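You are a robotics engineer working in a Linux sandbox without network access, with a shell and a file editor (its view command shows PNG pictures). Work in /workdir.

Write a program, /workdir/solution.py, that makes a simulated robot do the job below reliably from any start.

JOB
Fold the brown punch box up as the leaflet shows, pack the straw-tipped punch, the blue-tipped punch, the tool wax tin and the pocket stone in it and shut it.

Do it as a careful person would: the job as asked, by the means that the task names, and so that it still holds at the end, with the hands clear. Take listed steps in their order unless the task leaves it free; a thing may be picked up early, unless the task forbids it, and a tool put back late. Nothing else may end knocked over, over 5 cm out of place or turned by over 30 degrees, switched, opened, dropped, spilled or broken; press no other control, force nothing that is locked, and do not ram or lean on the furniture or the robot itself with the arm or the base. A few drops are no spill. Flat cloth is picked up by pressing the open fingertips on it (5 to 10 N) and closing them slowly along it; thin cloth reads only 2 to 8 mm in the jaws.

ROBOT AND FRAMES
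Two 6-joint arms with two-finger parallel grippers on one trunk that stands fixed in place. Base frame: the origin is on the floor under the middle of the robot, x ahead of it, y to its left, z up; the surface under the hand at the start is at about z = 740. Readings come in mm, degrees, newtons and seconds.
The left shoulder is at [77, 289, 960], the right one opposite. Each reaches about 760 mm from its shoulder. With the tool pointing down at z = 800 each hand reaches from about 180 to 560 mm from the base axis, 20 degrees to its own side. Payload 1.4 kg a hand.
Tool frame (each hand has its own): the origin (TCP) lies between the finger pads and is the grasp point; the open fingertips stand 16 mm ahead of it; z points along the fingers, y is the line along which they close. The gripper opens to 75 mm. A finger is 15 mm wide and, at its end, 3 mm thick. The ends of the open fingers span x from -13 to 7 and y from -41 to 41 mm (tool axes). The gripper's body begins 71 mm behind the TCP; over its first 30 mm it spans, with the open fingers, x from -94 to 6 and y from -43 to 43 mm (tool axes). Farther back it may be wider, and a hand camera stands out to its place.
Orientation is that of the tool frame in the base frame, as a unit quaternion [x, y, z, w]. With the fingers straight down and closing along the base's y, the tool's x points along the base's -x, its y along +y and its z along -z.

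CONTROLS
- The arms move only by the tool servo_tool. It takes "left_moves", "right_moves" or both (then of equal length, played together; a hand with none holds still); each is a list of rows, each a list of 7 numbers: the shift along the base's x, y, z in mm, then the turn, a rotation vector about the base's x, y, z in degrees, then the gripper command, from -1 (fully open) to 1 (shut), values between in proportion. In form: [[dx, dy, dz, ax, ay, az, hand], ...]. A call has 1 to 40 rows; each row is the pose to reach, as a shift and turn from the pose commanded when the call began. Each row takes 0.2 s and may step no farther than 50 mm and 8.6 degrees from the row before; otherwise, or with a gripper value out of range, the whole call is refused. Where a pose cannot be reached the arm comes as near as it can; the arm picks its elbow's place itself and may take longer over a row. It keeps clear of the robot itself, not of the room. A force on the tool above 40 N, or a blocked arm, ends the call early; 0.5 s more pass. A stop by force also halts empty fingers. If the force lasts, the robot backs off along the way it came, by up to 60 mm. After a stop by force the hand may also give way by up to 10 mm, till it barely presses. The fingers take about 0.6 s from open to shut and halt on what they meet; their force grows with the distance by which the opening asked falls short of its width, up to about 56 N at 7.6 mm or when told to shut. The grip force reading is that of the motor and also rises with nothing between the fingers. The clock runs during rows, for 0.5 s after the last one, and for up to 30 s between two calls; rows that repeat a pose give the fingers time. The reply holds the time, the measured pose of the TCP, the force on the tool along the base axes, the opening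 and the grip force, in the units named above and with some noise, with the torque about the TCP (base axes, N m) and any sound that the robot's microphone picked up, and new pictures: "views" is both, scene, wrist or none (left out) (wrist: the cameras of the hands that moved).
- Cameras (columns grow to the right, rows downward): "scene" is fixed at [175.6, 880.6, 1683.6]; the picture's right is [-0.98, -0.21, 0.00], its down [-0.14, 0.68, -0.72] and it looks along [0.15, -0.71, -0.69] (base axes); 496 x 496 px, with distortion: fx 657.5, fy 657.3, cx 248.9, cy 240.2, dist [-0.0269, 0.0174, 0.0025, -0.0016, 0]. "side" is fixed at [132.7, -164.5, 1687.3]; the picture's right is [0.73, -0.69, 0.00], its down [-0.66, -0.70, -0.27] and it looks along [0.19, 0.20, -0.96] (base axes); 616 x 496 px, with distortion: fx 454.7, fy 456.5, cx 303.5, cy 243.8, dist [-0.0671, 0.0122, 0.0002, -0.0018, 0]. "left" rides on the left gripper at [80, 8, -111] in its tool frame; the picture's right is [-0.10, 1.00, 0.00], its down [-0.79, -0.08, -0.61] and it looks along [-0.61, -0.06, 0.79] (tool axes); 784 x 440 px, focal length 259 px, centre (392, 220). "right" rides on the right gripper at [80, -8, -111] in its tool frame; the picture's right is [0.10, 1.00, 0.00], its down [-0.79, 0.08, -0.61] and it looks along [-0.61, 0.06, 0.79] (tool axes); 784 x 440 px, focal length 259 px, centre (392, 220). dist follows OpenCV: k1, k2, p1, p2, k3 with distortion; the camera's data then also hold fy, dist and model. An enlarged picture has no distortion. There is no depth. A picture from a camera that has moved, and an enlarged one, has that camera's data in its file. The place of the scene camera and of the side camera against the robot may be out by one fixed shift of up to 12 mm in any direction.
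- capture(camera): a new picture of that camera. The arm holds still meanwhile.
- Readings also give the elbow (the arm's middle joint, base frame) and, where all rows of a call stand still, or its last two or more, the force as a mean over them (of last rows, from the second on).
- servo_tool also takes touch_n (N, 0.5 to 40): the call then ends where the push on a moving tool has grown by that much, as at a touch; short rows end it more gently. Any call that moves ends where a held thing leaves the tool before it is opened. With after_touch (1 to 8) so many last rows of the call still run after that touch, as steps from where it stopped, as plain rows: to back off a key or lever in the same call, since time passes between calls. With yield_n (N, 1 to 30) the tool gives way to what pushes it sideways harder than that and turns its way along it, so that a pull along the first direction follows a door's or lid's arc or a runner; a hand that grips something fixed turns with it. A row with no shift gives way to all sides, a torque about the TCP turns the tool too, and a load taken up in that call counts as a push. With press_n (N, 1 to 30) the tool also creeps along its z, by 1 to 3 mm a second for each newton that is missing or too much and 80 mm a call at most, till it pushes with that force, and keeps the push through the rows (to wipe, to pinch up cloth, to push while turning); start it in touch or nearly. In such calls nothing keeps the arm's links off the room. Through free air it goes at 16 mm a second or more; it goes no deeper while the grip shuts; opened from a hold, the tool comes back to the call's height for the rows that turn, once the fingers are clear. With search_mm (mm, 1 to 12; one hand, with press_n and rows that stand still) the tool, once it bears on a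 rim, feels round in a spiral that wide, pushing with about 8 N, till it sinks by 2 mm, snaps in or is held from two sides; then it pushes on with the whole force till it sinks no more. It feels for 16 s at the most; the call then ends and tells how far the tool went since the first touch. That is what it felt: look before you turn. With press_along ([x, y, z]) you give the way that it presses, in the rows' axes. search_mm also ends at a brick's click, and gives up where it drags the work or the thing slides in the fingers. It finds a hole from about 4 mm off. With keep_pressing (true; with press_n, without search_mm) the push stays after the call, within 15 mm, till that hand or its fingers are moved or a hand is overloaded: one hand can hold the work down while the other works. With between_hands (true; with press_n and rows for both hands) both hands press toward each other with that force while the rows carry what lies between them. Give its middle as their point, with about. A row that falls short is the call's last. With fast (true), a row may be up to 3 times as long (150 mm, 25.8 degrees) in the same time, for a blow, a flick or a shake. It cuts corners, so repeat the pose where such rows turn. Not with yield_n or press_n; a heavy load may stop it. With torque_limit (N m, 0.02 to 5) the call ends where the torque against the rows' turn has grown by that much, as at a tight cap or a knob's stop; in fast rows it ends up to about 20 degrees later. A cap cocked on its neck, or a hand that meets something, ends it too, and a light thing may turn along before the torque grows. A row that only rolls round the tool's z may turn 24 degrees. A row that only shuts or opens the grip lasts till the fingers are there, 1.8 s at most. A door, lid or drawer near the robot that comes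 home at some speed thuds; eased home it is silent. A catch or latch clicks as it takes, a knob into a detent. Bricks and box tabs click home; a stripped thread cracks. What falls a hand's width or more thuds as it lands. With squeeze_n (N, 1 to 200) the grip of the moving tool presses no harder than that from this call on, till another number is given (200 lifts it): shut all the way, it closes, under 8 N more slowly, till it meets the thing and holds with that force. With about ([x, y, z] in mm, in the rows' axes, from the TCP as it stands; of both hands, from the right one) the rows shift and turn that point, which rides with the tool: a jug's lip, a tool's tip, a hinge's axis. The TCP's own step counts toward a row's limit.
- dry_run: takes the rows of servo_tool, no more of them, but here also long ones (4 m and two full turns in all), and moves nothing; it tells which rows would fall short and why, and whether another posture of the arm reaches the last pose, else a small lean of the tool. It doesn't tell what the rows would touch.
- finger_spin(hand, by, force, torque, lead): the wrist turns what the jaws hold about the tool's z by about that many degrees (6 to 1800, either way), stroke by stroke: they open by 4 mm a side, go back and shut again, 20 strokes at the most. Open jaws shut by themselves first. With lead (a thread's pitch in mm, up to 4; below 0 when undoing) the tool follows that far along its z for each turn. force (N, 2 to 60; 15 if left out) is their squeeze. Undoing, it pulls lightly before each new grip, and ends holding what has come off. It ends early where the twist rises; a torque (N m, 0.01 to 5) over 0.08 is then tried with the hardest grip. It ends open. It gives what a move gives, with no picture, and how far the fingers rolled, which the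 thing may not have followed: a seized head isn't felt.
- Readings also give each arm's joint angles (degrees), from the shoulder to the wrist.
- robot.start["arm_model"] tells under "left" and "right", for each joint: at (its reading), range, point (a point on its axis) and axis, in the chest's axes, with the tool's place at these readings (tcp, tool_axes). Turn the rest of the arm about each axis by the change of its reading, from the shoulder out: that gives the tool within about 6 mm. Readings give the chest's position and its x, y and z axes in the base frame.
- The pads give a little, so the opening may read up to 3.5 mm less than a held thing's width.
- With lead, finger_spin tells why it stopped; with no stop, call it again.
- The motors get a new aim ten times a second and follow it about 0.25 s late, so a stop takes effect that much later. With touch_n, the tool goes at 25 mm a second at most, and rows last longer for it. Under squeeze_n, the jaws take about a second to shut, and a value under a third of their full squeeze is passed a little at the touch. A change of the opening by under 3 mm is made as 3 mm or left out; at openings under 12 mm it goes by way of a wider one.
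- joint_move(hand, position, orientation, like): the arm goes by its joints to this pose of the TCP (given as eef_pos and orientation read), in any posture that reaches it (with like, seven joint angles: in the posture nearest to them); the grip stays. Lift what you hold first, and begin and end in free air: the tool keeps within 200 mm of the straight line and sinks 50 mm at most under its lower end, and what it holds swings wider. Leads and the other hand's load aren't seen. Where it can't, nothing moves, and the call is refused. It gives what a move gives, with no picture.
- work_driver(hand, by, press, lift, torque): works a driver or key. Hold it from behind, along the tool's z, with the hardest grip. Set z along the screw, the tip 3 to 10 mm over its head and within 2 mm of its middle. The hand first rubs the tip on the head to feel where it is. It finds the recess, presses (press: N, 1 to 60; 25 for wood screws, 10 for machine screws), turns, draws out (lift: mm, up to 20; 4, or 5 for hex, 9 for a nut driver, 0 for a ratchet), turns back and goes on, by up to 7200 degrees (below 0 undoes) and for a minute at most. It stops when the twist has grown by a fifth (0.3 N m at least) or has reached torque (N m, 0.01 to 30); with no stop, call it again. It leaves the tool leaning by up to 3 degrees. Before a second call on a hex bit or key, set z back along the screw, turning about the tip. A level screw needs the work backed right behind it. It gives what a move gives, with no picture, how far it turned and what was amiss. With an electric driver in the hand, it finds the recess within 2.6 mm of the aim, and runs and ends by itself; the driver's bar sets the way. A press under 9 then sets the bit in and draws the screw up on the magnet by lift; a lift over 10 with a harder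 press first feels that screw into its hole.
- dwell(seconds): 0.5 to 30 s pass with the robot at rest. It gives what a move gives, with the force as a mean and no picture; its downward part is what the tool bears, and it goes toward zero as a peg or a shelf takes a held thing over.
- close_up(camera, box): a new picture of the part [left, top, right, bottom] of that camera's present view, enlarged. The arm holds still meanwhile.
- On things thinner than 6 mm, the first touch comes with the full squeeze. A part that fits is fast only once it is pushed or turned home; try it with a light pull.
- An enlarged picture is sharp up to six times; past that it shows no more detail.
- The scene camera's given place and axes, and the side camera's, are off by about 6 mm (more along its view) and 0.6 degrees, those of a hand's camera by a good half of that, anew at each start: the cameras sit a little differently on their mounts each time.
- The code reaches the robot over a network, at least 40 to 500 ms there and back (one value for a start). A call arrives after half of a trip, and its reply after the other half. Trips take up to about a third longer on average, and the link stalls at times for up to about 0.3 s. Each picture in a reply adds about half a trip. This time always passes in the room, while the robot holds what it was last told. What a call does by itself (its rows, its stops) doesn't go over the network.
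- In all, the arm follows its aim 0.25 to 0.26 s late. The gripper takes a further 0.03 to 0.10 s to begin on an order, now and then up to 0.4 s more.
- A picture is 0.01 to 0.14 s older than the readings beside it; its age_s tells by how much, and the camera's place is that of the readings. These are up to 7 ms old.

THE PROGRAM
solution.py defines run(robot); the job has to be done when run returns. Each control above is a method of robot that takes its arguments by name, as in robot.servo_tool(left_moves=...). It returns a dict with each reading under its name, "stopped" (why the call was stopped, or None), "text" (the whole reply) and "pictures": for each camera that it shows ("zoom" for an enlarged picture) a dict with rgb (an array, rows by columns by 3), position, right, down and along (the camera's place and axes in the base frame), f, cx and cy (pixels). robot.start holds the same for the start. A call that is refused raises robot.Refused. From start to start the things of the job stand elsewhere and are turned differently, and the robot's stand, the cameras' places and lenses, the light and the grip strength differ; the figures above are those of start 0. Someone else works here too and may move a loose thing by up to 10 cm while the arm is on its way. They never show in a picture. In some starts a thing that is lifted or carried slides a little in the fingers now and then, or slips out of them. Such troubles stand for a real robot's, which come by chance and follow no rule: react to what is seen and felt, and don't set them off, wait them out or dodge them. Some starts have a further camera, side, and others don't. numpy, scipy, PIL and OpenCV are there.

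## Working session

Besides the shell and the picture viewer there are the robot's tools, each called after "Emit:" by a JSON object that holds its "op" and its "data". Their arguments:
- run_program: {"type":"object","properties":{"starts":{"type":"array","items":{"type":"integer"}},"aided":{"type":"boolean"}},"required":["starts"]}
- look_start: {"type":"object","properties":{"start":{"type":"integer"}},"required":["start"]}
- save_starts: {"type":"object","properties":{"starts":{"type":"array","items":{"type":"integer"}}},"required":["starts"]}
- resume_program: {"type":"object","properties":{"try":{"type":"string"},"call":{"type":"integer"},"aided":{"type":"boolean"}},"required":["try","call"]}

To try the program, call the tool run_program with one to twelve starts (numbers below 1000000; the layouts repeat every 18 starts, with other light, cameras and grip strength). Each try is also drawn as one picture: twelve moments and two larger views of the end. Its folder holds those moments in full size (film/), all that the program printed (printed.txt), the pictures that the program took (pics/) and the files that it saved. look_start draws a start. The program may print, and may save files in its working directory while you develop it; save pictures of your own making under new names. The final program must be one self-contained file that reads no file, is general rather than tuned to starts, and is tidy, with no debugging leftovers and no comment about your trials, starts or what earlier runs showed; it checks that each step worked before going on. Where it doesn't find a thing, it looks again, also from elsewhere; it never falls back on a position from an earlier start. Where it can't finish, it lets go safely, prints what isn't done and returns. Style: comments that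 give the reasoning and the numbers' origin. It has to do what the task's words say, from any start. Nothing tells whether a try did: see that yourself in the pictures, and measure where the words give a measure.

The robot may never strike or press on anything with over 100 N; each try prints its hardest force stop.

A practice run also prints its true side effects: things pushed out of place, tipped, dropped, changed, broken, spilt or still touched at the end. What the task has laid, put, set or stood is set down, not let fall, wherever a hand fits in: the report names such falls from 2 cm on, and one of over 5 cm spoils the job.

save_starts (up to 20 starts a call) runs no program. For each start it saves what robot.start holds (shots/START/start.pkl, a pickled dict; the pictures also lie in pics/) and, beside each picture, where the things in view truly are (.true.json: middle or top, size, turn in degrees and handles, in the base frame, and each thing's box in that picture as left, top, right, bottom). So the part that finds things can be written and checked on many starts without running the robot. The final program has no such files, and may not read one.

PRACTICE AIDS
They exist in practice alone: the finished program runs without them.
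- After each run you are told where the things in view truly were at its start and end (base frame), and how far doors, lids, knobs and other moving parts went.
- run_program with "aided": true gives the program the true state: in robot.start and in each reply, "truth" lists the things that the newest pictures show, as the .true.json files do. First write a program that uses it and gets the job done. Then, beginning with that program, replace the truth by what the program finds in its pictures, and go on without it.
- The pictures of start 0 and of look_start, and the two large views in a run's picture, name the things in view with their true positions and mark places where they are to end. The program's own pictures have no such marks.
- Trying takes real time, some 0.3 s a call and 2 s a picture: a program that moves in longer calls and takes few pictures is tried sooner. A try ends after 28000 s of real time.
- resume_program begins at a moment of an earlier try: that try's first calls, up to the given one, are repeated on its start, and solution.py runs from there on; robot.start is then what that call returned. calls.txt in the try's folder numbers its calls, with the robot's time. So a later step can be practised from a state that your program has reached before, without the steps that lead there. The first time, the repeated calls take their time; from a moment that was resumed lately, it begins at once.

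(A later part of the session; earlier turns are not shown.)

```bash
cd /workdir; cat src/c_view.py
```

```text
from b_box import *
# ----------------------------------------------------------------------------------------------
# Seeing. Colours are log ratios, which do not depend on brightness. In every camera the card is
# about 0.055 redder (log R/G) than the table, and grey things are about 0.3 less warm (log R/B).
# ----------------------------------------------------------------------------------------------
CARD_HUE = 0.055


def log_colours(rgb, blur):
    logs = np.log(cv2.GaussianBlur(rgb.astype(np.float32), (0, 0), blur) + 4)
    return logs[..., 0] - logs[..., 1], logs[..., 0] - logs[..., 2], logs.mean(2)


def disc(radius):
    return cv2.getStructuringElement(cv2.MORPH_ELLIPSE, (2 * radius + 1,) * 2)


def lookup(image, px, outside=0.0):
    """The image's values at pixel positions of any shape (..., 2)."""
    flat = (px.reshape(-1, 2) - 0.5).astype(np.float32)
    padded = np.resize(flat, (len(flat) // 1000 + 1, 1000, 2))
    values = cv2.remap(image, padded, None, cv2.INTER_LINEAR, borderValue=outside)
    return values.ravel()[:len(flat)].reshape(px.shape[:-1])


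class View:
    """A picture with its camera's place and its colour maps, which count from the table's colour."""

    def __init__(self, picture, table=None):
        self.rgb = picture["rgb"]
        self.place = picture["position"] - TABLE_TOP
        self.axes = np.array([picture[k] for k in ("right", "down", "along")]).T
        self.focal = np.array([picture["f"], picture.get("fy", picture["f"])])
        self.middle = np.array([picture["cx"], picture["cy"]])
        self.distortion = picture.get("dist")
        colours = log_colours(self.rgb, 1.3)
        self.table = self.table_colour(colours) if table is None else table
        self.red, self.warm = colours[0] - self.table[0], colours[1] - self.table[1]
        self.light = log_colours(self.rgb, 0.6)[2]
        self.shade = colours[2] - np.percentile(colours[2], 85)
        # Card in deep shadow turns redder, so what is dark without being red is not card.
        foreign = (self.warm < -0.17) | (self.red > 0.38) | ((self.shade < -1) & (self.red < CARD_HUE))
        foreign = cv2.morphologyEx(foreign.astype(np.uint8), cv2.MORPH_OPEN, disc(2))
        self.clear = 1 - cv2.dilate(foreign, disc(2)).astype(np.float32)

    def table_colour(self, colours):
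        """Most of the work area is table or card, both bright and warm; the table is the less red."""
        area = np.array([(x, y, 0.0) for x in range(270, 600, 6) for y in range(-360, 300, 6)])
        red, warm, light = (lookup(c, self.project(area), np.nan) for c in colours)
        bright = light > np.nanpercentile(light, 80) - 0.5
        wood = bright & (warm > np.percentile(warm[bright], 70) - 0.17)
        return np.percentile(red[wood], 30), np.percentile(warm[wood], 30)

    def project(self, points):
        local = (points - self.place) @ self.axes
        depth = np.maximum(local[..., 2], 1.0)
        x, y = local[..., 0] / depth, local[..., 1] / depth
        if self.distortion is not None:
            k1, k2, p1, p2, _ = self.distortion
            r2 = np.minimum(x * x + y * y, 1.0)
            gain = 1 + k1 * r2 + k2 * r2 * r2
            x, y = (x * gain + 2 * p1 * x * y + p2 * (r2 + 2 * x * x),
                    y * gain + 2 * p2 * x * y + p1 * (r2 + 2 * y * y))
        return np.stack([x, y], -1) * self.focal + self.middle

    def nudge(self, change, pivot):
        """Moves the camera: three shifts, then three turns about `pivot`."""
        R = turn(change[3:])
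        self.place = pivot + R @ (self.place - pivot) + change[:3]
        self.axes = R @ self.axes


def card_hits(frames, eye, points):
    """For each panel and point: how far beyond the point the line of sight meets the panel
    (below 0 where the panel hides the point), and NaN where it misses it."""
    R, t = frames
    start = np.einsum("kji,kj->ki", R, eye - t)[:, None]
    ray = (points - eye) @ R
    reach = -start[..., 2] / np.where(abs(ray[..., 2]) < 1e-6, 1e-6, ray[..., 2])
    on_card = panel_under(start[..., :2] + reach[..., None] * ray[..., :2]) == np.arange(len(R))[:, None]
    return np.where(on_card & (reach > 0), (reach - 1) * np.linalg.norm(points - eye, axis=1), np.nan)


class Edges:
    """The edges of a box as a view should show them. Two things mark an edge: the step of hue
    where card ends against the table, and the dark band of flutes where a cut faces the camera."""

    def __init__(self, view, box, panels):
        self.view = view
        frames = box.frames()
        chosen = np.isin(EDGE_PANEL, [NAMES.index(name) for name in panels])
        panel = EDGE_PANEL[chosen]
        R = frames[0][panel]
        place = np.einsum("nij,nj->ni", R, EDGE_PLACE[chosen]) + frames[1][panel]
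        out = np.einsum("nij,nj->ni", R, EDGE_OUT[chosen])
        along = np.cross(R[:, :, 2], out)
        to_eye = unit(view.place - place)
        across = unit(np.cross(along, to_eye))
        across *= np.where((across * out).sum(1) < 0, -1, 1)[:, None]
        px = view.project(place)
        sideways = view.project(place + across) - px
        tangent = view.project(place + along) - px
        stretch = unit(tangent) * np.maximum(3, 3.2 * np.linalg.norm(tangent, axis=1, keepdims=True))
        normal = unit(tangent)[:, ::-1] * [-1, 1]
        scale = (sideways * normal).sum(1)
        normal, scale = normal * np.sign(scale)[:, None], abs(scale)
        width = np.where(EDGE_CUT[chosen], abs((R[:, :, 2] * across).sum(1)), 1) * CARD * scale
        hits = card_hits(frames, view.place, place)
        hits[panel, np.arange(len(panel))] = np.nan
        seen = ~(hits < -3).any(0) & (abs((along * to_eye).sum(1)) < 0.95)
        seen &= ((px > 3) & (px < np.array(view.light.shape[::-1]) - 3)).all(1)
        beyond = place + across * ((width / 2 + 3.5) / np.maximum(scale, 1e-3))[:, None]
        rim = np.isnan(card_hits(frames, view.place, beyond)).all(0)
        rim &= abs((out * across).sum(1)) > 0.15
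        band = EDGE_CUT[chosen] & ((out * to_eye).sum(1) > 0) & (width > 1.0)
        keep = seen & (rim | band)
        self.panel, self.place, self.across = panel[keep], place[keep], across[keep]
        self.px, self.stretch, self.normal = px[keep], stretch[keep], normal[keep]
        self.width, self.rim, self.band = width[keep], rim[keep], band[keep]

    def evidence(self, offsets):
        """For each edge point and each offset across the edge (px): the strength of the edge
        there (1 is a clear one), and whether the picture is free of other things there."""
        def read(image, across, lengths=np.linspace(-1, 1, 6)):
            px = self.px[:, None] + (offsets + across[:, None])[..., None] * self.normal[:, None]
            return lookup(image, px + np.multiply.outer(lengths, self.stretch)[:, :, None])

        view, half = self.view, self.width / 2
        free = np.minimum(read(view.clear, half + 2.5, [0.0]), read(view.clear, -half - 2.5, [0.0]))[0] > 0.5
        within, beyond = read(view.red, half - 2).mean(0) / CARD_HUE, read(view.red, half + 2).mean(0) / CARD_HUE
        hue = (within - beyond) / 0.8 * np.clip(2.6 - 1.8 * beyond, 0, 1)
        inside = (read(view.light, half * 0.4) + read(view.light, -half * 0.4)) / 2
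        sides = np.array([read(view.light, half + 1.2), read(view.light, -half - 1.2)])
        level = sides.mean(1)
        dark = (level.min(0) + 0.3 * np.minimum(np.ptp(level, axis=0), 0.25) - inside.mean(0)) / 0.2
        fluted = (inside.std(0) - sides.std(1).mean(0)) / 0.1
        band = np.maximum(dark, 0.15 * dark) + fluted + 0.3 * np.clip(hue, -1, 1) * self.rim[:, None]
        return np.where(self.band[:, None], band, hue) * free, free

    def support(self):
        """For each edge point: 1 where the picture bears it out, -1 where not, 0 where hidden."""
        strength, free = self.evidence(np.arange(-1.5, 1.6, 0.75))
        return np.clip(2.5 * strength.max(1) - 1.4, -1, 1) * free[:, 2]


def search_box(view, box, panels, reach, spacing, yaws):
    """The best place within `reach` on a grid: card hue just inside the outline, table outside."""
    edges = Edges(view, box, panels)
    if not any(box.angles.values()):
        rim = EDGE_CUT & (panel_under((EDGE_PLACE + 8 * EDGE_OUT)[:, :2]) < 0)
        place, across = EDGE_PLACE[rim], EDGE_OUT[rim]
    else:
        R = turn(UP * box.yaw)
        place, across = (edges.place[edges.rim] - box.centre) @ R, edges.across[edges.rim] @ R
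    every = max(1, len(place) // 110)
    pairs = place[::every] + np.array([-1, 1])[:, None, None] * across[::every] * max(3, spacing * 0.8)
    hue = np.where(view.clear > 0.5, np.clip(view.red / CARD_HUE, 0, 1), np.nan).astype(np.float32)
    steps = np.arange(-reach, reach + 0.1, spacing)
    centres = box.centre + np.array([(x, y, 0) for x in steps for y in steps])
    best = (-np.inf, box)
    for yaw in box.yaw + np.asarray(yaws):
        px = view.project(centres[:, None, None] + pairs @ turn(UP * yaw).T)
        values = lookup(hue, px, np.nan)
        scores = np.nan_to_num(values[:, 0] - values[:, 1] - 0.2).sum(1)
        if scores.max() > best[0]:
            best = (scores.max(), Box(centres[scores.argmax()], wrap(yaw), box.angles))
    return best[1]


def edge_misses(view, box, panels, radius, pivot):
    """How far (px) each edge in the picture lies from the model's, how far that can be trusted,
    and how it changes with the camera's place (6), the box's (3) and each crease's angle."""
    edges = Edges(view, box, panels)
    offsets = np.arange(-radius, radius + 0.1, 0.5)
    strength, _ = edges.evidence(offsets)
    ranked = np.tanh(strength / 1.5) * (1 - 0.25 * (offsets / radius) ** 2)
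    peak, rows = ranked.argmax(1), np.arange(len(strength))
    inner = np.clip(peak, 1, len(offsets) - 2)
    a, b, c = (strength[rows, inner + i] for i in (-1, 0, 1))
    miss = offsets[inner] + 0.5 * np.clip(0.5 * (a - c) / np.minimum(a - 2 * b + c, -1e-6), -1, 1)
    trust = np.clip(2 * b - 0.8, 0, 1) * (peak == inner) * np.where(edges.band, 1, 0.6)
    pull = np.stack([((view.project(edges.place + e * 0.1) - edges.px) * edges.normal).sum(1) * 10
                     for e in np.eye(3)], 1)

    def twist(about):
        return np.radians(np.cross(edges.place - about, pull))

    columns = [-pull, -twist(pivot), pull[:, :2], twist(box.centre)[:, 2:]]
    for k, name in enumerate(NAMES[1:], 1):
        crease, into = box.crease(name)
        axis = np.cross(into, box.inward(PANELS[name][0]))
        columns.append((twist(crease) @ axis * CARRIES[edges.panel, k])[:, None])
    return miss, trust, np.hstack(columns)


def fit_box(views, box, camera_play, box_play, angle_play, panels=NAMES, radii=(9, 6, 4, 3, 2, 2)):
    """Draws the model's edges onto the pictures', by moving the cameras, the box and the creases,
    each held back by its play (one standard deviation; mm and degrees). Returns the box and the
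    information that the edges give about the cameras' places and then the box's numbers."""
    shared = 6 * len(views)
    plays = np.r_[np.tile(np.repeat(camera_play, 3), len(views)), box_play[0], box_play,
                  [angle_play.get(name, 0) for name in NAMES[1:]]]
    prior = np.diag(1 / np.maximum(plays, 1e-3) ** 2)
    total, pivot = np.zeros(len(plays)), box.centre
    for radius in radii:
        miss, trust, slopes = zip(*(edge_misses(view, box, panels, radius, pivot) for view in views))
        miss, trust = np.concatenate(miss), np.concatenate(trust)
        J = np.hstack([block_diag(*(s[:, :6] for s in slopes)), np.vstack(slopes)[:, 6:]])
        step = np.zeros(len(plays))
        for scale in np.geomspace(radius, max(0.8, radius / 4), 6):
            # Neighbouring points share their errors, hence the low weight for each.
            weight = trust / (1 + ((miss - J @ step) / scale) ** 2) ** 2 / (1.5 * scale ** 2)
            information = J.T @ (J * weight[:, None])
            step = np.linalg.solve(information + prior, J.T @ (weight * miss) - prior @ total)
        total += step
        for view, change in zip(views, step[:shared].reshape(-1, 6)):
            view.nudge(change, pivot)
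        x, y, yaw, *bends = step[shared:]
        angles = {name: box.angles[name] + bend for name, bend in zip(NAMES[1:], bends) if name in angle_play}
        box = Box(box.centre + vec(x, y), wrap(box.yaw + yaw), {**box.angles, **angles})
    return box, information


def agreement(views, box, panels=NAMES):
    """How many edge points the pictures bear out, and their share of those in sight."""
    support = np.concatenate([Edges(view, box, panels).support() for view in views])
    return (support > 0).sum(), (support > 0).sum() / max(1, (support != 0).sum())


def scan_crease(views, box, name, low, high):
    """The box with this crease at the angle between `low` and `high` that the pictures bear out best."""
    panels = [other for other in NAMES if name in lineage(other)]
    trials = [box.bent({name: angle}) for angle in np.arange(low, high + 1, 2.5)]
    return max(trials, key=lambda trial: sum(np.maximum(Edges(view, trial, panels).support(), -0.3).sum() for view in views))


def locate_box(views, box, scans, reach=0):
    """Measures the box, starting from its last known state. `scans` gives the range of each crease
    that has just been worked. With `reach` it is first searched for that far around."""
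    steady = [name for name in NAMES if not set(lineage(name)) & set(scans)]
    give = {name: 3 for name in NAMES[1:] if box.angles[name]}
    if reach:
        guesses = [search_box(view, box, steady, reach, 6, np.arange(-45, 46, 5)) for view in views]
        guesses = [fit_box(views, guess, (0, 0), (10, 4), {}, steady, (9, 6, 4))[0] for guess in guesses]
        box = max(guesses, key=lambda guess: agreement(views, guess, steady)[0])
    box = fit_box(views, box, (0.7, 0.15), (8, 3), give, steady, (9, 6, 4, 3))[0]
    for name, (low, high) in scans.items():
        box = scan_crease(views, box, name, low, high)
    return fit_box(views, box, (0.7, 0.15), (3, 1), {**give, **dict.fromkeys(scans, 3)}, radii=(4, 3, 2, 2))[0]
```

```bash
cd /workdir; cat src/d_rig.py src/e_cal.py
```

```text
from c_view import *
# ----------------------------------------------------------------------------------------------
# The arms. Their joints are soft springs, so a wanted force is asked for by aiming past the
# contact, and the lag that friction causes is added to each joint's aim in advance.
# ----------------------------------------------------------------------------------------------
TIP = vec(0.5, 0, 16)                                    # the fingertips' middle, tool frame
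JOINTS = [0, 1, 3, 4, 5, 6]                              # the third of the seven listed is rigid
STIFFNESS = np.array([80, 80, 80, 10, 10, 10.0])         # N m a radian, from pressing on the table
FRICTION = np.array([0.13, 0.31, 0.2, 0.32, 0.23, 0.2])  # degrees of lag, from moves in free air
GIVE = np.array([0.05, 0.05, 0.1, 0.55, 0.35, 0.5])      # degrees a N m, unseen by the readings
FULL_OPENING = 75.0
# What the calibration finds for each arm: six joint offsets, the shoulder's shift and tilt, and
# the hand camera's shift and turn. The trunk bows forward by a degree under the arms.
USUAL_ERRORS = np.r_[np.zeros(9), 0, -1, 0, np.zeros(6)]
ERROR_SPREAD = np.r_[0.8, 0.8, 0.8, 2.5, 2.5, 2.5, 6, 4, 3, 0.4, 0.5, 0.4, 3, 3, 3, 0.35, 0.35, 0.35]


class Aim:
    """A waypoint: fingertip, tool axes, opening and the force to exert. None keeps a value."""

    def __init__(self, tip=None, axes=None, opening=None, force=None):
        self.tip, self.axes, self.opening, self.force = tip, axes, opening, force

    def after(self, earlier):
        return Aim(*(old if new is None else new for new, old in zip(vars(self).values(), vars(earlier).values())))


class Chain:
    """An arm's joint axes and its tool at the joint angles `zero`."""

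    def __init__(self, zero, points, axes, tcp, tool):
        self.zero, self.points, self.axes, self.tcp, self.tool = zero, points, axes, tcp, tool

    def moved(self, shift, tilt):
        R, shoulder = turn(tilt), self.points[0]
        return Chain(self.zero, (self.points - shoulder) @ R.T + shoulder + shift, self.axes @ R.T,
                     R @ (self.tcp - shoulder) + shoulder + shift, R @ self.tool)

    def at(self, q):
        """TCP, tool axes, Jacobian (mm and radians a radian) and joint places at these angles."""
        R, t, axes, points = np.eye(3), ZERO, [], []
        for axis, point, angle in zip(self.axes, self.points, q - self.zero):
            axes.append(R @ axis)
            points.append(R @ point + t)
            step = turn(axis * angle)
            t, R = t + R @ (point - step @ point), R @ step
        tcp, axes, points = R @ self.tcp + t, np.array(axes), np.array(points)
        return tcp, R @ self.tool, np.vstack([np.cross(axes, tcp - points).T, axes.T]), points

    def solve(self, tcp, R, q):
        """Joint angles near q for this pose, and whether they reach it."""
        weights = np.repeat([1.0, 200.0], 3)
        for _ in range(15):
            here, axes, J, _ = self.at(q)
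            miss = np.r_[tcp - here, np.radians(turn_of(R @ axes.T))] * weights
            if abs(miss).max() < 0.05:
                break
            J = J * weights[:, None]
            step = np.linalg.solve(J.T @ J + 30 * np.eye(6), J.T @ miss)
            q = q + np.degrees(step) * min(1, 0.5 / abs(step).max())
            q[2] = max(q[2], 12)  # the elbow must not flip over
        return q, np.linalg.norm(miss) < 1

    def weight_torques(self, q):
        """N m at each joint from the arm's own weight, with rough masses for its links."""
        tcp, R, J, p = self.at(q)
        centres = np.array([p[0], (p[1] + p[2]) / 2, (p[2] + p[3]) / 2, p[4], p[5], tcp + R @ vec(-42, 0, -95)])
        moments = ((centres - p[:, None]) * np.triu([0, 1.5, 1.0, 0.5, 0.4, 0.6])[..., None]).sum(1)
        return (np.cross(moments, -9.81e-3 * UP) * J[3:].T).sum(1)


class Arm:
    """`told` is the arm as the robot reckons it, `real` as the calibration finds it."""

    def __init__(self, hand, start):
        model = start["arm_model"][hand]
        chest = np.array(start["chest position"]) - TABLE_TOP
        self.hand = hand
        self.limits = np.array(model["range"])[JOINTS].T
        self.told = Chain(np.array(model["at"])[JOINTS], np.array(model["point"])[JOINTS] + chest,
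                          unit(np.array(model["axis"])[JOINTS]), np.array(model["tcp"]) + chest,
                          Rotation.from_matrix(np.array(model["tool_axes"]).T).as_matrix())
        self.sliding = np.zeros(6)
        self.correct(USUAL_ERRORS)
        self.read(start)
        self.asked = self.opening
        camera = View(start["pictures"][hand])
        tcp, R = self.told.at(self.joints)[:2]
        self.mount = R.T @ (camera.place - tcp), R.T @ camera.axes
        self.anchor()

    def correct(self, errors):
        self.errors = errors
        self.real = self.told.moved(errors[6:9], errors[9:12])

    def misreading(self, q):
        """True minus read joint angles in free air."""
        return self.errors[:6] + GIVE * self.told.weight_torques(q)

    def read(self, reply):
        R = Rotation.from_quat(reply[self.hand + "_orientation"]).as_matrix()
        seed = np.array(reply[self.hand + "_joint angles"])[JOINTS]
        self.joints = self.told.solve(np.array(reply[self.hand + "_eef_pos"]) - TABLE_TOP, R, seed)[0]
        self.opening = reply[self.hand + "_opening"]

    @property
    def load(self):
        """N m that the joints exert on whatever holds the hand back from its aim."""
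        return STIFFNESS * np.radians(self.commanded - FRICTION * self.sliding - self.joints)

    @property
    def true_joints(self):
        return self.joints + self.misreading(self.joints) - GIVE * self.load

    @property
    def pose(self):
        tcp, R = self.real.at(self.true_joints)[:2]
        return tcp + R @ TIP, R

    @property
    def tip(self):
        return self.pose[0]

    def camera(self, q):
        """The hand camera's true place and axes at these true joint angles."""
        tcp, R = self.real.at(q)[:2]
        return tcp + R @ (self.mount[0] + self.errors[12:15]), R @ turn(self.errors[15:]) @ self.mount[1]

    def anchor(self):
        """Counts further moves from where the arm now rests, which cancels sag and drift."""
        self.commanded = self.joints + FRICTION * self.sliding
        self.planned = self.true_joints
        self.aim = Aim(*self.pose, self.asked, ZERO)

    def azimuth(self, p):
        """The heading of p from the arm's upright first axis. The wrist rolls 118 to each side of it."""
        return heading(p - self.real.points[0])

    def rough_posture(self, tip, yaw):
        """A half stretched arm, turned toward the tip, with the hand pointing down at this yaw."""
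        azimuth = self.azimuth(tip)
        return np.array([azimuth * self.told.axes[0, 2], 50, 90, 50, 90, wrap(yaw - azimuth) * np.sign(self.told.axes[5, 2])])

    def posture(self, tip, R, seed):
        """True joint angles for a fingertip pose, or None. Where the arm is too short or its
        wrist near its stop, the hand leans toward the shoulder as little as will do."""
        for _ in range(30):
            q, reached = self.real.solve(tip - R @ TIP, R, seed)
            read = q - self.misreading(q)
            reached &= read[2] > 28
            if reached and read[3] < 84.5:
                return q if ((self.limits[0] + 2 < read) & (read < self.limits[1] - 2)).all() else None
            lean = max(0.3, (read[3] - 84.3) * 0.4) if reached else 3
            R = turn(np.cross(bearing(self.azimuth(tip)), UP) * lean) @ R
        return None

    def command(self, q, force):
        """The joint angles to ask for so that the arm comes to q and pushes with this force."""
        _, R, J, _ = self.real.at(q)
        torques = J.T @ np.r_[force, np.cross(R @ TIP, force)] / 1000
        return q - self.misreading(q) + np.degrees(torques / STIFFNESS) + GIVE * torques


class Rig:
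    """Both arms and the cameras."""

    def __init__(self, robot):
        self.robot = robot
        self.arms = {hand: Arm(hand, robot.start) for hand in HANDS}
        self.table_colours = {name: View(p).table for name, p in robot.start["pictures"].items()}
        self.clicks = 0

    def call(self, control, **arguments):
        try:
            reply = getattr(self.robot, control)(**arguments)
        except self.robot.Refused as refusal:
            raise Trouble(f"{control} was refused: {refusal}") from None
        if "left_eef_pos" in reply:
            for arm in self.arms.values():
                arm.read(reply)
        self.clicks += sum(line.count("click") for line in reply["text"].splitlines() if line.startswith("heard"))
        return reply

    def relative_rows(self, hand, commands):
        """The robot's rows for these joint commands and openings."""
        arm = self.arms[hand]
        origin, axes = arm.told.at(arm.commanded)[:2]
        return [np.r_[tcp - origin, turn_of(R @ axes.T), np.clip(1 - 2 * command[6] / FULL_OPENING, -1, 1)].tolist()
                for command in commands for tcp, R in [arm.told.at(command[:6])[:2]]]

    def split(self, steps):
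        """A row may step 50 mm and 8.6 degrees, so longer steps are cut up."""
        before, rows = {hand: np.r_[self.arms[hand].commanded, self.arms[hand].asked] for hand in steps[0]}, []
        for step in steps:
            poses = [(self.arms[hand].told.at(before[hand][:6]), self.arms[hand].told.at(step[hand][:6])) for hand in step]
            size = max(max(np.linalg.norm(b[0] - a[0]) / 45, np.linalg.norm(turn_of(b[1] @ a[1].T)) / 8) for a, b in poses)
            rows += [{hand: before[hand] + (step[hand] - before[hand]) * s for hand in step}
                     for s in np.linspace(0, 1, int(size) + 2)[1:]]
            before = step
        return rows

    def send(self, steps, **options):
        """Plays steps, each of which gives joint commands and an opening for the moving hands."""
        while steps:
            steps = self.split(steps)
            part = steps[:40]
            moves = {hand + "_moves": self.relative_rows(hand, [step[hand] for step in part]) for hand in part[0]}
            reply = self.call("servo_tool", **moves, **options)
            for hand, command in part[-1].items():
                self.arms[hand].commanded, self.arms[hand].asked = command[:6], command[6]
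            slip = re.search(r"row (\d+).*left the tool", reply["stopped"] or "")
            shortfall = max(map(float, re.findall(r"short by ([\d.]+) mm", reply["text"])), default=0)
            # After any stop the robot counts from where both hands have got to.
            if slip:
                # Card that shifts between the fingers passes for a slip, so the move goes on.
                held = {hand: np.r_[arm.commanded, arm.asked] for hand, arm in self.arms.items()}
                steps = [{**held, **step} for step in steps[int(slip[1]):] or steps[-1:]]
                for arm in self.arms.values():
                    arm.commanded = arm.joints
            elif reply["stopped"] or shortfall > 15:
                for arm in self.arms.values():
                    arm.sliding = np.zeros(6)
                    arm.anchor()
                raise Trouble(reply["stopped"] or "a pose was out of reach")
            else:
                steps = steps[40:]

    def plan(self, paths, pace):
        """Rows of (joint command, opening) for each hand, and the state that they end in."""
        rows = {hand: [] for hand in paths}
        state = {hand: (self.arms[hand].aim, self.arms[hand].planned, self.arms[hand].sliding) for hand in paths}
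        for i in range(max(map(len, paths.values()))):
            legs = {hand: (state[hand][0], path[min(i, len(path) - 1)].after(state[hand][0]))
                    for hand, path in paths.items()}
            count = int(np.ceil(max(max(np.linalg.norm(b.tip - a.tip) / pace,
                                        np.linalg.norm(turn_of(b.axes @ a.axes.T)) / 7,
                                        np.linalg.norm(b.force - a.force) / 2.5,
                                        abs(b.opening - a.opening) / 25, 1) for a, b in legs.values())))
            for hand, (a, b) in legs.items():
                arm, (_, q, sliding) = self.arms[hand], state[hand]
                for s in np.arange(1, count + 1) / count:
                    R = turn(turn_of(b.axes @ a.axes.T) * s) @ a.axes
                    previous, q = q, arm.posture(a.tip + (b.tip - a.tip) * s, R, q)
                    if q is None:
                        raise Trouble(f"the {hand} hand cannot reach {b.tip.round()}")
                    sliding = np.clip(sliding + (q - previous) / 0.15, -1, 1)
                    command = arm.command(q, a.force + (b.force - a.force) * s) + FRICTION * sliding
                    rows[hand].append(np.r_[command, a.opening + (b.opening - a.opening) * s])
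                state[hand] = b, q, sliding
        return rows, state

    def move(self, paths, pace=30, hold=1):
        """Moves the hands together through their waypoints, at `pace` mm a row."""
        rows, state = self.plan(paths, pace)
        steps = [dict(zip(rows, commands)) for commands in zip(*rows.values())]
        self.send(steps + steps[-1:] * hold)
        for hand in paths:
            self.arms[hand].aim, self.arms[hand].planned, self.arms[hand].sliding = state[hand]

    def go(self, hand, *path, **options):
        self.move({hand: path}, **options)

    def travel(self, goals, height):
        """Takes the hands to their goals by way of `height`, and settles them there."""
        paths = {}
        for hand, goal in goals.items():
            arm = self.arms[hand]
            here, goal = arm.aim, goal.after(arm.aim)
            up, above = (at_height(aim.tip, max(aim.tip[2], height)) for aim in (here, goal))
            if np.linalg.norm((goal.tip - here.tip)[:2]) < 20 and np.linalg.norm(turn_of(goal.axes @ here.axes.T)) < 20:
                up = above = (here.tip + goal.tip) / 2
            middle, roll = (up + above) / 2, turn_of(goal.axes @ here.axes.T)
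            # The short way round can lead through the wrist's stop; the way by its middle cannot.
            halfway = turn(roll / 2) @ here.axes if np.linalg.norm(roll) < 110 else attitude(arm.azimuth(middle))
            paths[hand] = [Aim(up, force=ZERO), Aim(middle, halfway), Aim(above, goal.axes, goal.opening), goal]
        self.move(paths, pace=35)
        self.settle(*goals)

    def settle(self, *hands):
        """In free air: closes the gap between where the fingertips are and where they should be."""
        wanted = {hand: self.arms[hand].aim for hand in hands}
        for attempt in range(3):
            for hand in hands:
                self.arms[hand].anchor()
            if attempt == 2 or all(np.linalg.norm(wanted[h].tip - self.arms[h].tip) < 1.5 for h in hands):
                break
            self.move({hand: [wanted[hand]] for hand in hands})

    def jaws(self, hand, opening, squeeze=200, rows=4):
        """Works the fingers alone: on card, closing them during a move can pass for a slip."""
        arm = self.arms[hand]
        arm.asked = arm.aim.opening = opening
        self.send([{hand: np.r_[arm.commanded, opening]}] * rows, squeeze_n=squeeze)
        return arm.opening

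    def view(self, camera, picture=None):
        picture = picture or self.call("capture", camera=camera)["pictures"][camera]
        view = View(picture, self.table_colours[camera])
        if camera in HANDS:
            view.place, view.axes = self.arms[camera].camera(self.arms[camera].true_joints)
        return view


from d_rig import *
# ----------------------------------------------------------------------------------------------
# Calibration. The readings are centimetres off at the fingertips, and the folds need 2 mm. The
# flat blank is a target of known shape: each picture of it tells where the hand camera truly is.
# ----------------------------------------------------------------------------------------------
class Sighting:
    """One picture of the flat blank from a hand camera, and that camera's place against the blank."""

    def __init__(self, arm, view):
        self.arm, self.view, self.joints = arm, view, arm.joints
        self.good = False

    @property
    def true_joints(self):
        return self.joints + self.arm.misreading(self.joints)

    def measure(self, blank, reach):
        self.view.place, self.view.axes = self.arm.camera(self.true_joints)
        if reach:
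            blank = search_box(self.view, blank, NAMES, reach, 6, np.arange(-9, 10, 3))
        fit_box([self.view], blank, (12, 4) if reach else (3, 1), (0, 0), {})
        information = fit_box([self.view], blank, (12, 4), (0, 0), {}, radii=(3, 2, 2))[1]
        count, share = agreement([self.view], blank)
        self.good = count > 80 and share > 0.62
        R = turn(UP * blank.yaw)
        self.place, self.axes = (self.view.place - blank.centre) @ R, R.T @ self.view.axes
        self.covariance = np.linalg.inv(information[:6, :6] + 1e-4 * np.eye(6))

    def mismatch(self, blank):
        """Seen minus reckoned pose of the TCP, its covariance, and its slopes against the arm's
        errors and the blank's place."""
        q, R_blank = self.true_joints, turn(UP * blank.yaw)
        tcp, R, J, points = self.arm.real.at(q)
        place, axes = self.arm.camera(q)
        twist = R_blank @ self.axes @ axes.T
        miss = np.r_[blank.centre + R_blank @ self.place + twist @ (tcp - place) - tcp, turn_of(twist)]

        def about(point):
            return np.block([[np.eye(3), np.radians(crossing(point - tcp))], [np.zeros((3, 3)), np.eye(3)]])

        arm_slopes = np.hstack([np.vstack([np.radians(J[:3]), J[3:]]), about(points[0]), about(place) @ block_diag(R, R)])
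        lever = about(blank.centre)
        covariance = lever @ self.covariance @ lever.T + np.diag(np.repeat([0.7, 0.15], 3) ** 2)
        return miss, covariance, arm_slopes, -lever[:, [0, 1, 5]]


def fit_arms(arms, sightings, blank):
    """Fits both arms' errors and the blank's place to the sightings. Returns the blank and the
    sightings that agree with the fit."""
    usual, sightings = np.tile(USUAL_ERRORS, 2), [s for s in sightings if s.good]
    prior = np.r_[np.tile(ERROR_SPREAD, 2) ** -2, 1e-6, 1e-6, 1e-6]
    for tolerance in (1e4, 300, 50, 15, 15):
        normal, agreeing = np.diag(prior), []
        gradient = prior * np.r_[usual - np.concatenate([arms[hand].errors for hand in HANDS]), ZERO]
        for sighting in sightings:
            miss, covariance, arm_slopes, blank_slopes = sighting.mismatch(blank)
            J = np.hstack([arm_slopes * (sighting.arm.hand == hand) for hand in HANDS] + [blank_slopes])
            weight = np.linalg.inv(covariance)
            surprise = miss @ weight @ miss
            normal += J.T @ weight @ J / (1 + surprise / tolerance)
            gradient += J.T @ weight @ miss / (1 + surprise / tolerance)
            agreeing += [sighting] * int(surprise < 25)
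        step = np.linalg.solve(normal, gradient)
        for hand, change in zip(HANDS, step[:-3].reshape(2, -1)):
            arms[hand].correct(arms[hand].errors + change)
        blank = Box(blank.centre + vec(*step[-3:-1]), blank.yaw + step[-1])
    fit_arms.normal = normal
    return blank, agreeing
```

```bash
cd /workdir; cat src/f_things.py src/g_bench.py
```

```text
from e_cal import *
# ----------------------------------------------------------------------------------------------
# The things to pack, in the order of the job. Each is found by a colour of its own (the whole
# thing, or a punch's 25 mm tip) and checked against its outline, with table or card around it.
# ----------------------------------------------------------------------------------------------
class Thing:
    def __init__(self, name, size, colour, berth, tipped=False):
        self.name, self.colour, self.tipped = name, colour, tipped
        self.length, self.width, self.height = size
        self.berth = berth
        self.centre, self.yaw = None, 0.0
        self.packed = self.lost = False

    @property
    def round(self):
        return self.length == self.width

    def outline(self, margin=0.0, count=24):
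        """Points around the thing at half its height, about its middle; a punch points along x."""
        ring = np.array([bearing(a) for a in np.arange(count) * 360 / count])
        if not self.round:
            ring /= abs(ring).max(1, keepdims=True)
        return ring * vec(self.length / 2 + margin, self.width / 2 + margin)

    def footprint(self, margin=0.0):
        return self.centre + self.outline(margin) @ turn(UP * self.yaw).T

    def pattern(self):
        """(colour, points where it should show) for each part of the thing and its surroundings."""
        inside = np.vstack([self.outline(-3), self.outline(-3) * 0.6])
        if not self.tipped:
            return [(self.colour, inside), ("wood", self.outline(12))]
        tip = np.array([(self.length / 2 - back, y, 0) for back in (8, 12, 16) for y in (-1.5, 1.5)])
        return [(self.colour, tip), ("steel", inside[inside[:, 0] < self.length / 2 - 30]), ("wood", self.outline(12))]


def things_to_pack():
    """Sizes as measured in the pictures. The berths (u, v) leave room for a finger at each side."""
    return [Thing("straw-tipped punch", (116, 19, 19), "straw", (38, 0), tipped=True),
            Thing("blue-tipped punch", (95, 17, 17), "blue", (14, 0), tipped=True),
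            Thing("tool wax tin", (45, 45, 18), "green", (-23, 38)),
            Thing("pocket stone", (60, 22, 16), "red", (-28, -24))]


def colour_map(view, colour):
    red, warm = view.red, view.warm
    mask = {
        "straw": lambda: (warm > 0.3) & (warm > 2.2 * red) & (view.shade > -1.2),
        "blue": lambda: warm < -0.62,
        "green": lambda: (red < -0.25) & (red - warm < 0.12),
        "red": lambda: (red > 0.24) & (warm < 1.4 * red) & (view.shade > -1.5),
        "steel": lambda: (warm < -0.17) & (warm > -0.62),
        "wood": lambda: (abs(warm - 0.08) < 0.28) & (abs(red - 0.05) < 0.15) & (view.shade > -1.3),
    }[colour]().astype(np.uint8)
    # The white lettering on the tin counts as the tin.
    return cv2.morphologyEx(mask, cv2.MORPH_CLOSE, disc(4 if colour == "green" else 1)).astype(np.float32)


def spot_thing(view, thing, floor=0.0):
    """The thing's best place in a view: (score from 0 to 1, centre, yaw)."""
    height = floor + thing.height / 2
    plane = np.dstack([*np.meshgrid(np.arange(130, 790, 2.0), np.arange(-560, 520, 2.0)), np.full((540, 330), height)])
    pattern = [(colour_map(view, colour), points) for colour, points in thing.pattern()]
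    patches = (lookup(pattern[0][0], view.project(plane)) > 0.5).astype(np.uint8)
    _, _, stats, middles = cv2.connectedComponentsWithStats(patches)
    area = 200 if thing.tipped else thing.length * thing.width
    anchor = pattern[0][1].mean(0)

    def rate(centres, yaw):
        R = turn(UP * yaw)
        return np.prod([lookup(image, view.project(centres[:, None] + points @ R.T)).mean(1) for image, points in pattern], 0)

    best = (0.0, None, 0.0)
    for size, middle in zip(stats[1:, 4] * 4, middles[1:]):
        if 0.2 * area < size < 4 * area:
            here = plane[0, 0] + vec(*middle * 2)
            shifts = np.array([(x, y, 0) for x in range(-6, 7, 3) for y in range(-6, 7, 3)])
            for yaw in (0,) if thing.round else range(0, 360, 5):
                centres = here - turn(UP * yaw) @ anchor + shifts
                scores = rate(centres, yaw)
                if scores.max() > best[0]:
                    best = (scores.max(), centres[scores.argmax()], yaw)
    if best[0] < 0.3:
        return best

    # The silhouette's middle and long axis give the exact place.
    score, centre, yaw = best
    solid = np.max([image for image, _ in pattern[:-1]], 0)
    grid = np.array([(x, y, 0.0) for x in np.arange(-thing.length / 2 - 8, thing.length / 2 + 8.1)
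                     for y in np.arange(-thing.width / 2 - 8, thing.width / 2 + 8.1)])
    for _ in range(2):
        R = turn(UP * yaw)
        points = grid[lookup(solid, view.project(centre + grid @ R.T)) > 0.5]
        middle = points.mean(0)
        axis = np.linalg.eigh(np.cov(points[:, :2].T))[1][:, 1]
        if thing.tipped:
            middle[0] = np.percentile(points[:, 0], [0.5, 99.7]).mean()
        centre, yaw = centre + R @ middle, yaw + (0 if thing.round else wrap(heading(axis), 180))
    return score, centre, yaw


from f_things import *
# ----------------------------------------------------------------------------------------------
# The bench: looking, and the holds that every fold needs.
# ----------------------------------------------------------------------------------------------
# Places of the box (x, y, yaw). Each is where the hands can lean as that step needs without
# meeting the robot's chest (x under 170) or the leaflet (x over 600).
FOR_SIDES = (330, 0, 0)
FOR_FRONT = (385, -50, 90)
TRAY_ROUTE = [FOR_SIDES, (330, -40, 20), (355, -50, 50), FOR_FRONT]
FOR_BACK = (385, -110, 90)
FOR_WING = {"left": (455, -105, 100), "right": (420, -60, 114)}
FOR_FLAP = (400, -125, 105)
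FOR_PACKING = (380, -50, 30)

# Calibration poses of the left hand (x, y, z, yaw, lean), mirrored for the right. They spread
# over the work area and work every joint. The right hand goes through them in another order.
CALIBRATION_POSES = [(330, 130, 110, 0, 0), (420, 20, 90, 0, 35), (340, 220, 70, 0, 50), (400, 30, 110, -70, 15),
                     (360, 230, 110, 55, 10), (330, -10, 120, -30, 10), (450, 230, 80, -20, 10),
                     (380, 130, 70, 0, 52), (300, 140, 70, -50, 25), (450, -30, 80, -40, 30), (400, 250, 130, 0, 30)]
RIGHT_ORDER = [0, 2, 1, 4, 3, 6, 5, 7, 8, 10, 9]
# From where each hand looks when the usual view does not do: shifts in x, outward and up.
OUTLOOKS = [(0, 0, 0), (70, 60, 30), (-50, 100, 60), (110, -40, 30)]


class Unfinished(Exception):
    """A step has failed for good."""


class Bench:
    def __init__(self, robot):
        self.rig = Rig(robot)
        self.arms = self.rig.arms
        self.things = things_to_pack()
        self.box = Box(vec(400, 0))
        self.unsure = {}
        self.held = set()
        self.bare_table = None

    @property
    def clearance(self):
        return max(70, max(outline[:, 2].max() for outline in self.box.outlines()) + 35)

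    def over(self, hand, tip, axes, opening=0):
        self.rig.travel({hand: Aim(tip, axes, opening)}, self.clearance)

    def watch_aim(self, hand, outlook=OUTLOOKS[0]):
        """Beside and above the box. The hand camera sees from 90 mm behind the tips to 130 ahead."""
        x, outward, up = outlook
        middle = self.box.spot(25, 0)
        tip = vec(np.clip(middle[0] + x, 330, 470), np.clip(middle[1], -70, 70), max(120, self.clearance) + up)
        return Aim(tip + OWN_SIDE[hand] * (150 + outward), attitude(), FULL_OPENING)

    def stand_by(self, hand, outward=90):
        self.rig.travel({hand: self.watch_aim(hand, (0, outward, 0))}, self.clearance)

    def outlooks(self):
        """Pairs of hand pictures, each from a new place."""
        for outlook in OUTLOOKS:
            self.rig.travel({hand: self.watch_aim(hand, outlook) for hand in HANDS}, self.clearance)
            yield [self.rig.view(hand) for hand in HANDS]

    def measure(self, views, reach=0):
        """Updates the box from these pictures; false if they do not show it near where it was."""
        box = locate_box(views, self.box, self.unsure, reach)
        count, share = agreement(views, box)
        if count < 35 * len(views) or share < 0.5:
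            return False
        self.box, self.unsure = box, {}
        return True

    def look(self):
        for views in self.outlooks():
            if self.measure(views) or self.measure(views, 130):
                return
        raise Unfinished("the box cannot be made out")

    def glance(self, hand):
        """The last look before a touch: someone may have moved the box while the hand was on its way."""
        before = self.box
        if not self.measure([self.rig.view(hand)]) or abs(wrap(self.box.place - before.place)).max() > 6:
            self.box = before
            raise Trouble("the box is not where it was")

    def expect(self, name, angle, low, high):
        """Notes that a crease is about to be worked: where it should come to rest, and where it might."""
        self.box = self.box.bent({name: angle})
        self.unsure[name] = (low, high)

    def persist(self, what, act, done, tries=4):
        """Does a step until a look shows it done."""
        for attempt in range(tries):
            if done():
                return
            try:
                act(attempt)
            except Trouble as trouble:
                print(f"{what}: {trouble}; trying again")
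                self.free_hands()
            self.look()
        if not done():
            raise Unfinished(what)

    def free_hands(self):
        """Takes off all force, lets go and draws each hand back the way its fingers point."""
        for hand in sorted(HANDS, key=lambda h: -self.arms[h].tip[2]):
            arm = self.arms[hand]
            for _ in range(2):
                try:
                    self.rig.go(hand, Aim(*arm.pose, force=ZERO), pace=15)
                    if hand in self.held:
                        self.rig.jaws(hand, min(FULL_OPENING, arm.opening + 20))
                        self.held.remove(hand)
                    tip, R = arm.pose
                    if tip[2] < self.clearance:
                        self.rig.go(hand, Aim(tip - 50 * R[:, 2] + 10 * UP), pace=15)
                    break
                except Trouble:
                    continue

    # ------------------------------------------------------------------------------------------
    # Calibration
    def find_blank(self):
        """The flat blank, anywhere on the table, in whichever camera shows it best."""
        pictures = self.rig.robot.start["pictures"]
        views, outlooks = [self.rig.view(name, picture) for name, picture in pictures.items()], self.outlooks()
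        while views:
            found = []
            for view in views:
                box = search_box(view, Box(vec(400, 0)), NAMES, 200, 10, np.arange(0, 360, 6))
                box = search_box(view, box, NAMES, 12, 4, np.arange(-6, 7, 2))
                box = fit_box([view], box, (5, 2), (20, 8), {})[0]
                count, share = agreement([view], box)
                found.append((share * (count > 60), box))
            share, box = max(found, key=lambda pair: pair[0])
            if share > 0.7:
                return box
            views = next(outlooks, None)
        raise Unfinished("the flat box cannot be found")

    def calibrate(self):
        for attempt in range(3):
            self.box = self.find_blank()
            shift, sightings = (at_height(self.box.centre, 0) - vec(380, 0)) / 2, []
            for numbers in zip(range(len(RIGHT_ORDER)), RIGHT_ORDER):
                goals = {}
                for hand, number in zip(HANDS, numbers):
                    (x, y, z, yaw, lean), side = CALIBRATION_POSES[number], OWN_SIDE[hand]
                    tip = np.maximum(vec(x, y * side[1], z) + shift, vec(310, -np.inf))
                    goals[hand] = [Aim(tip, attitude(yaw * side[1], lean, side), FULL_OPENING)]
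                try:
                    self.rig.move(goals, hold=2)
                except Trouble:
                    continue
                for hand in HANDS:
                    sightings.append(Sighting(self.arms[hand], self.rig.view(hand)))
                    known = sum(s.good and s.arm.hand == hand for s in sightings)
                    sightings[-1].measure(self.box, 72 if known < 2 else 18)
                self.box = fit_arms(self.arms, sightings, self.box)[0]
            for sighting in sightings:
                sighting.measure(self.box, 0)
            self.box, agreeing = fit_arms(self.arms, sightings, self.box)
            for arm in self.arms.values():
                arm.anchor()
            # A blank that was moved meanwhile leaves many pictures in disagreement.
            if all(sum(s.arm.hand == hand for s in agreeing) >= 8 - attempt for hand in HANDS):
                return [s.view for s in agreeing]
        raise Unfinished("the hands cannot be calibrated on the flat box")

    # ------------------------------------------------------------------------------------------
    # Holds
    def pin(self, hand, u, v, lean, force, pitch=0):
        """Holds the card down with the shut fingertips. The wrist leans to the hand's own side,
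        and by `pitch` toward the robot, which lifts the gripper's rail over upright walls."""
        self.over(hand, self.box.spot(u, v, 62), turn(-Y * pitch) @ facing(OWN_SIDE[hand], lean))
        self.glance(hand)
        self.rig.go(hand, Aim(self.box.spot(u, v, 12)), Aim(self.box.spot(u, v, 2.5)), Aim(force=-force * UP), pace=12)

    def unpin(self, hand):
        """A loaded wrist gives; leaning on as the load comes off keeps the tips from dragging."""
        tip, R = self.arms[hand].pose
        leaned = turn(unit(np.cross(R[:, 2], UP)) * 7) @ R
        self.rig.go(hand, Aim(tip, leaned, force=-6 * UP), Aim(tip + 3 * UP, force=ZERO), Aim(tip - 85 * R[:, 2]), pace=15)

    def pinch(self, hand, place, axes, opening=36, squeeze=40):
        """Takes an upright wall between the fingers. `place` gives the point from the latest box."""
        self.over(hand, place() - 55 * axes[:, 2], axes, opening)
        self.glance(hand)
        self.rig.go(hand, Aim(place()), pace=12)
        self.held.add(hand)
        if not 0.3 < self.rig.jaws(hand, 0, squeeze) < 14:
            raise Trouble("the fingers did not close on the card")

    def let_go(self, hand, opening=28):
        arm = self.arms[hand]
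        self.rig.go(hand, Aim(force=ZERO))
        self.rig.jaws(hand, opening)
        self.held.discard(hand)
        self.rig.go(hand, Aim(arm.aim.tip - 65 * arm.aim.axes[:, 2]), pace=20)

    def slide(self, hand, *places):
        """Slides the box that the hand holds over the table through these places."""
        arm, start = self.arms[hand], self.box
        path, last = [Aim(force=ZERO)], start.place
        for place in places:
            change = np.r_[place[:2] - last[:2], wrap(place[2] - last[2])]
            for x, y, yaw in np.linspace(last, last + change, int(abs(change[2]) / 12) + 2)[1:]:
                R = turn(UP * (yaw - start.yaw))
                path.append(Aim(vec(x, y, CARD / 2) + R @ (arm.aim.tip - start.centre), R @ arm.aim.axes))
            last = last + change
        self.box = start.placed(*last)
        self.rig.go(hand, *path, pace=14, hold=2)

    def is_at(self, place, slack=12):
        return (abs(wrap(self.box.place - place)) < (slack, slack, slack / 3)).all()
```

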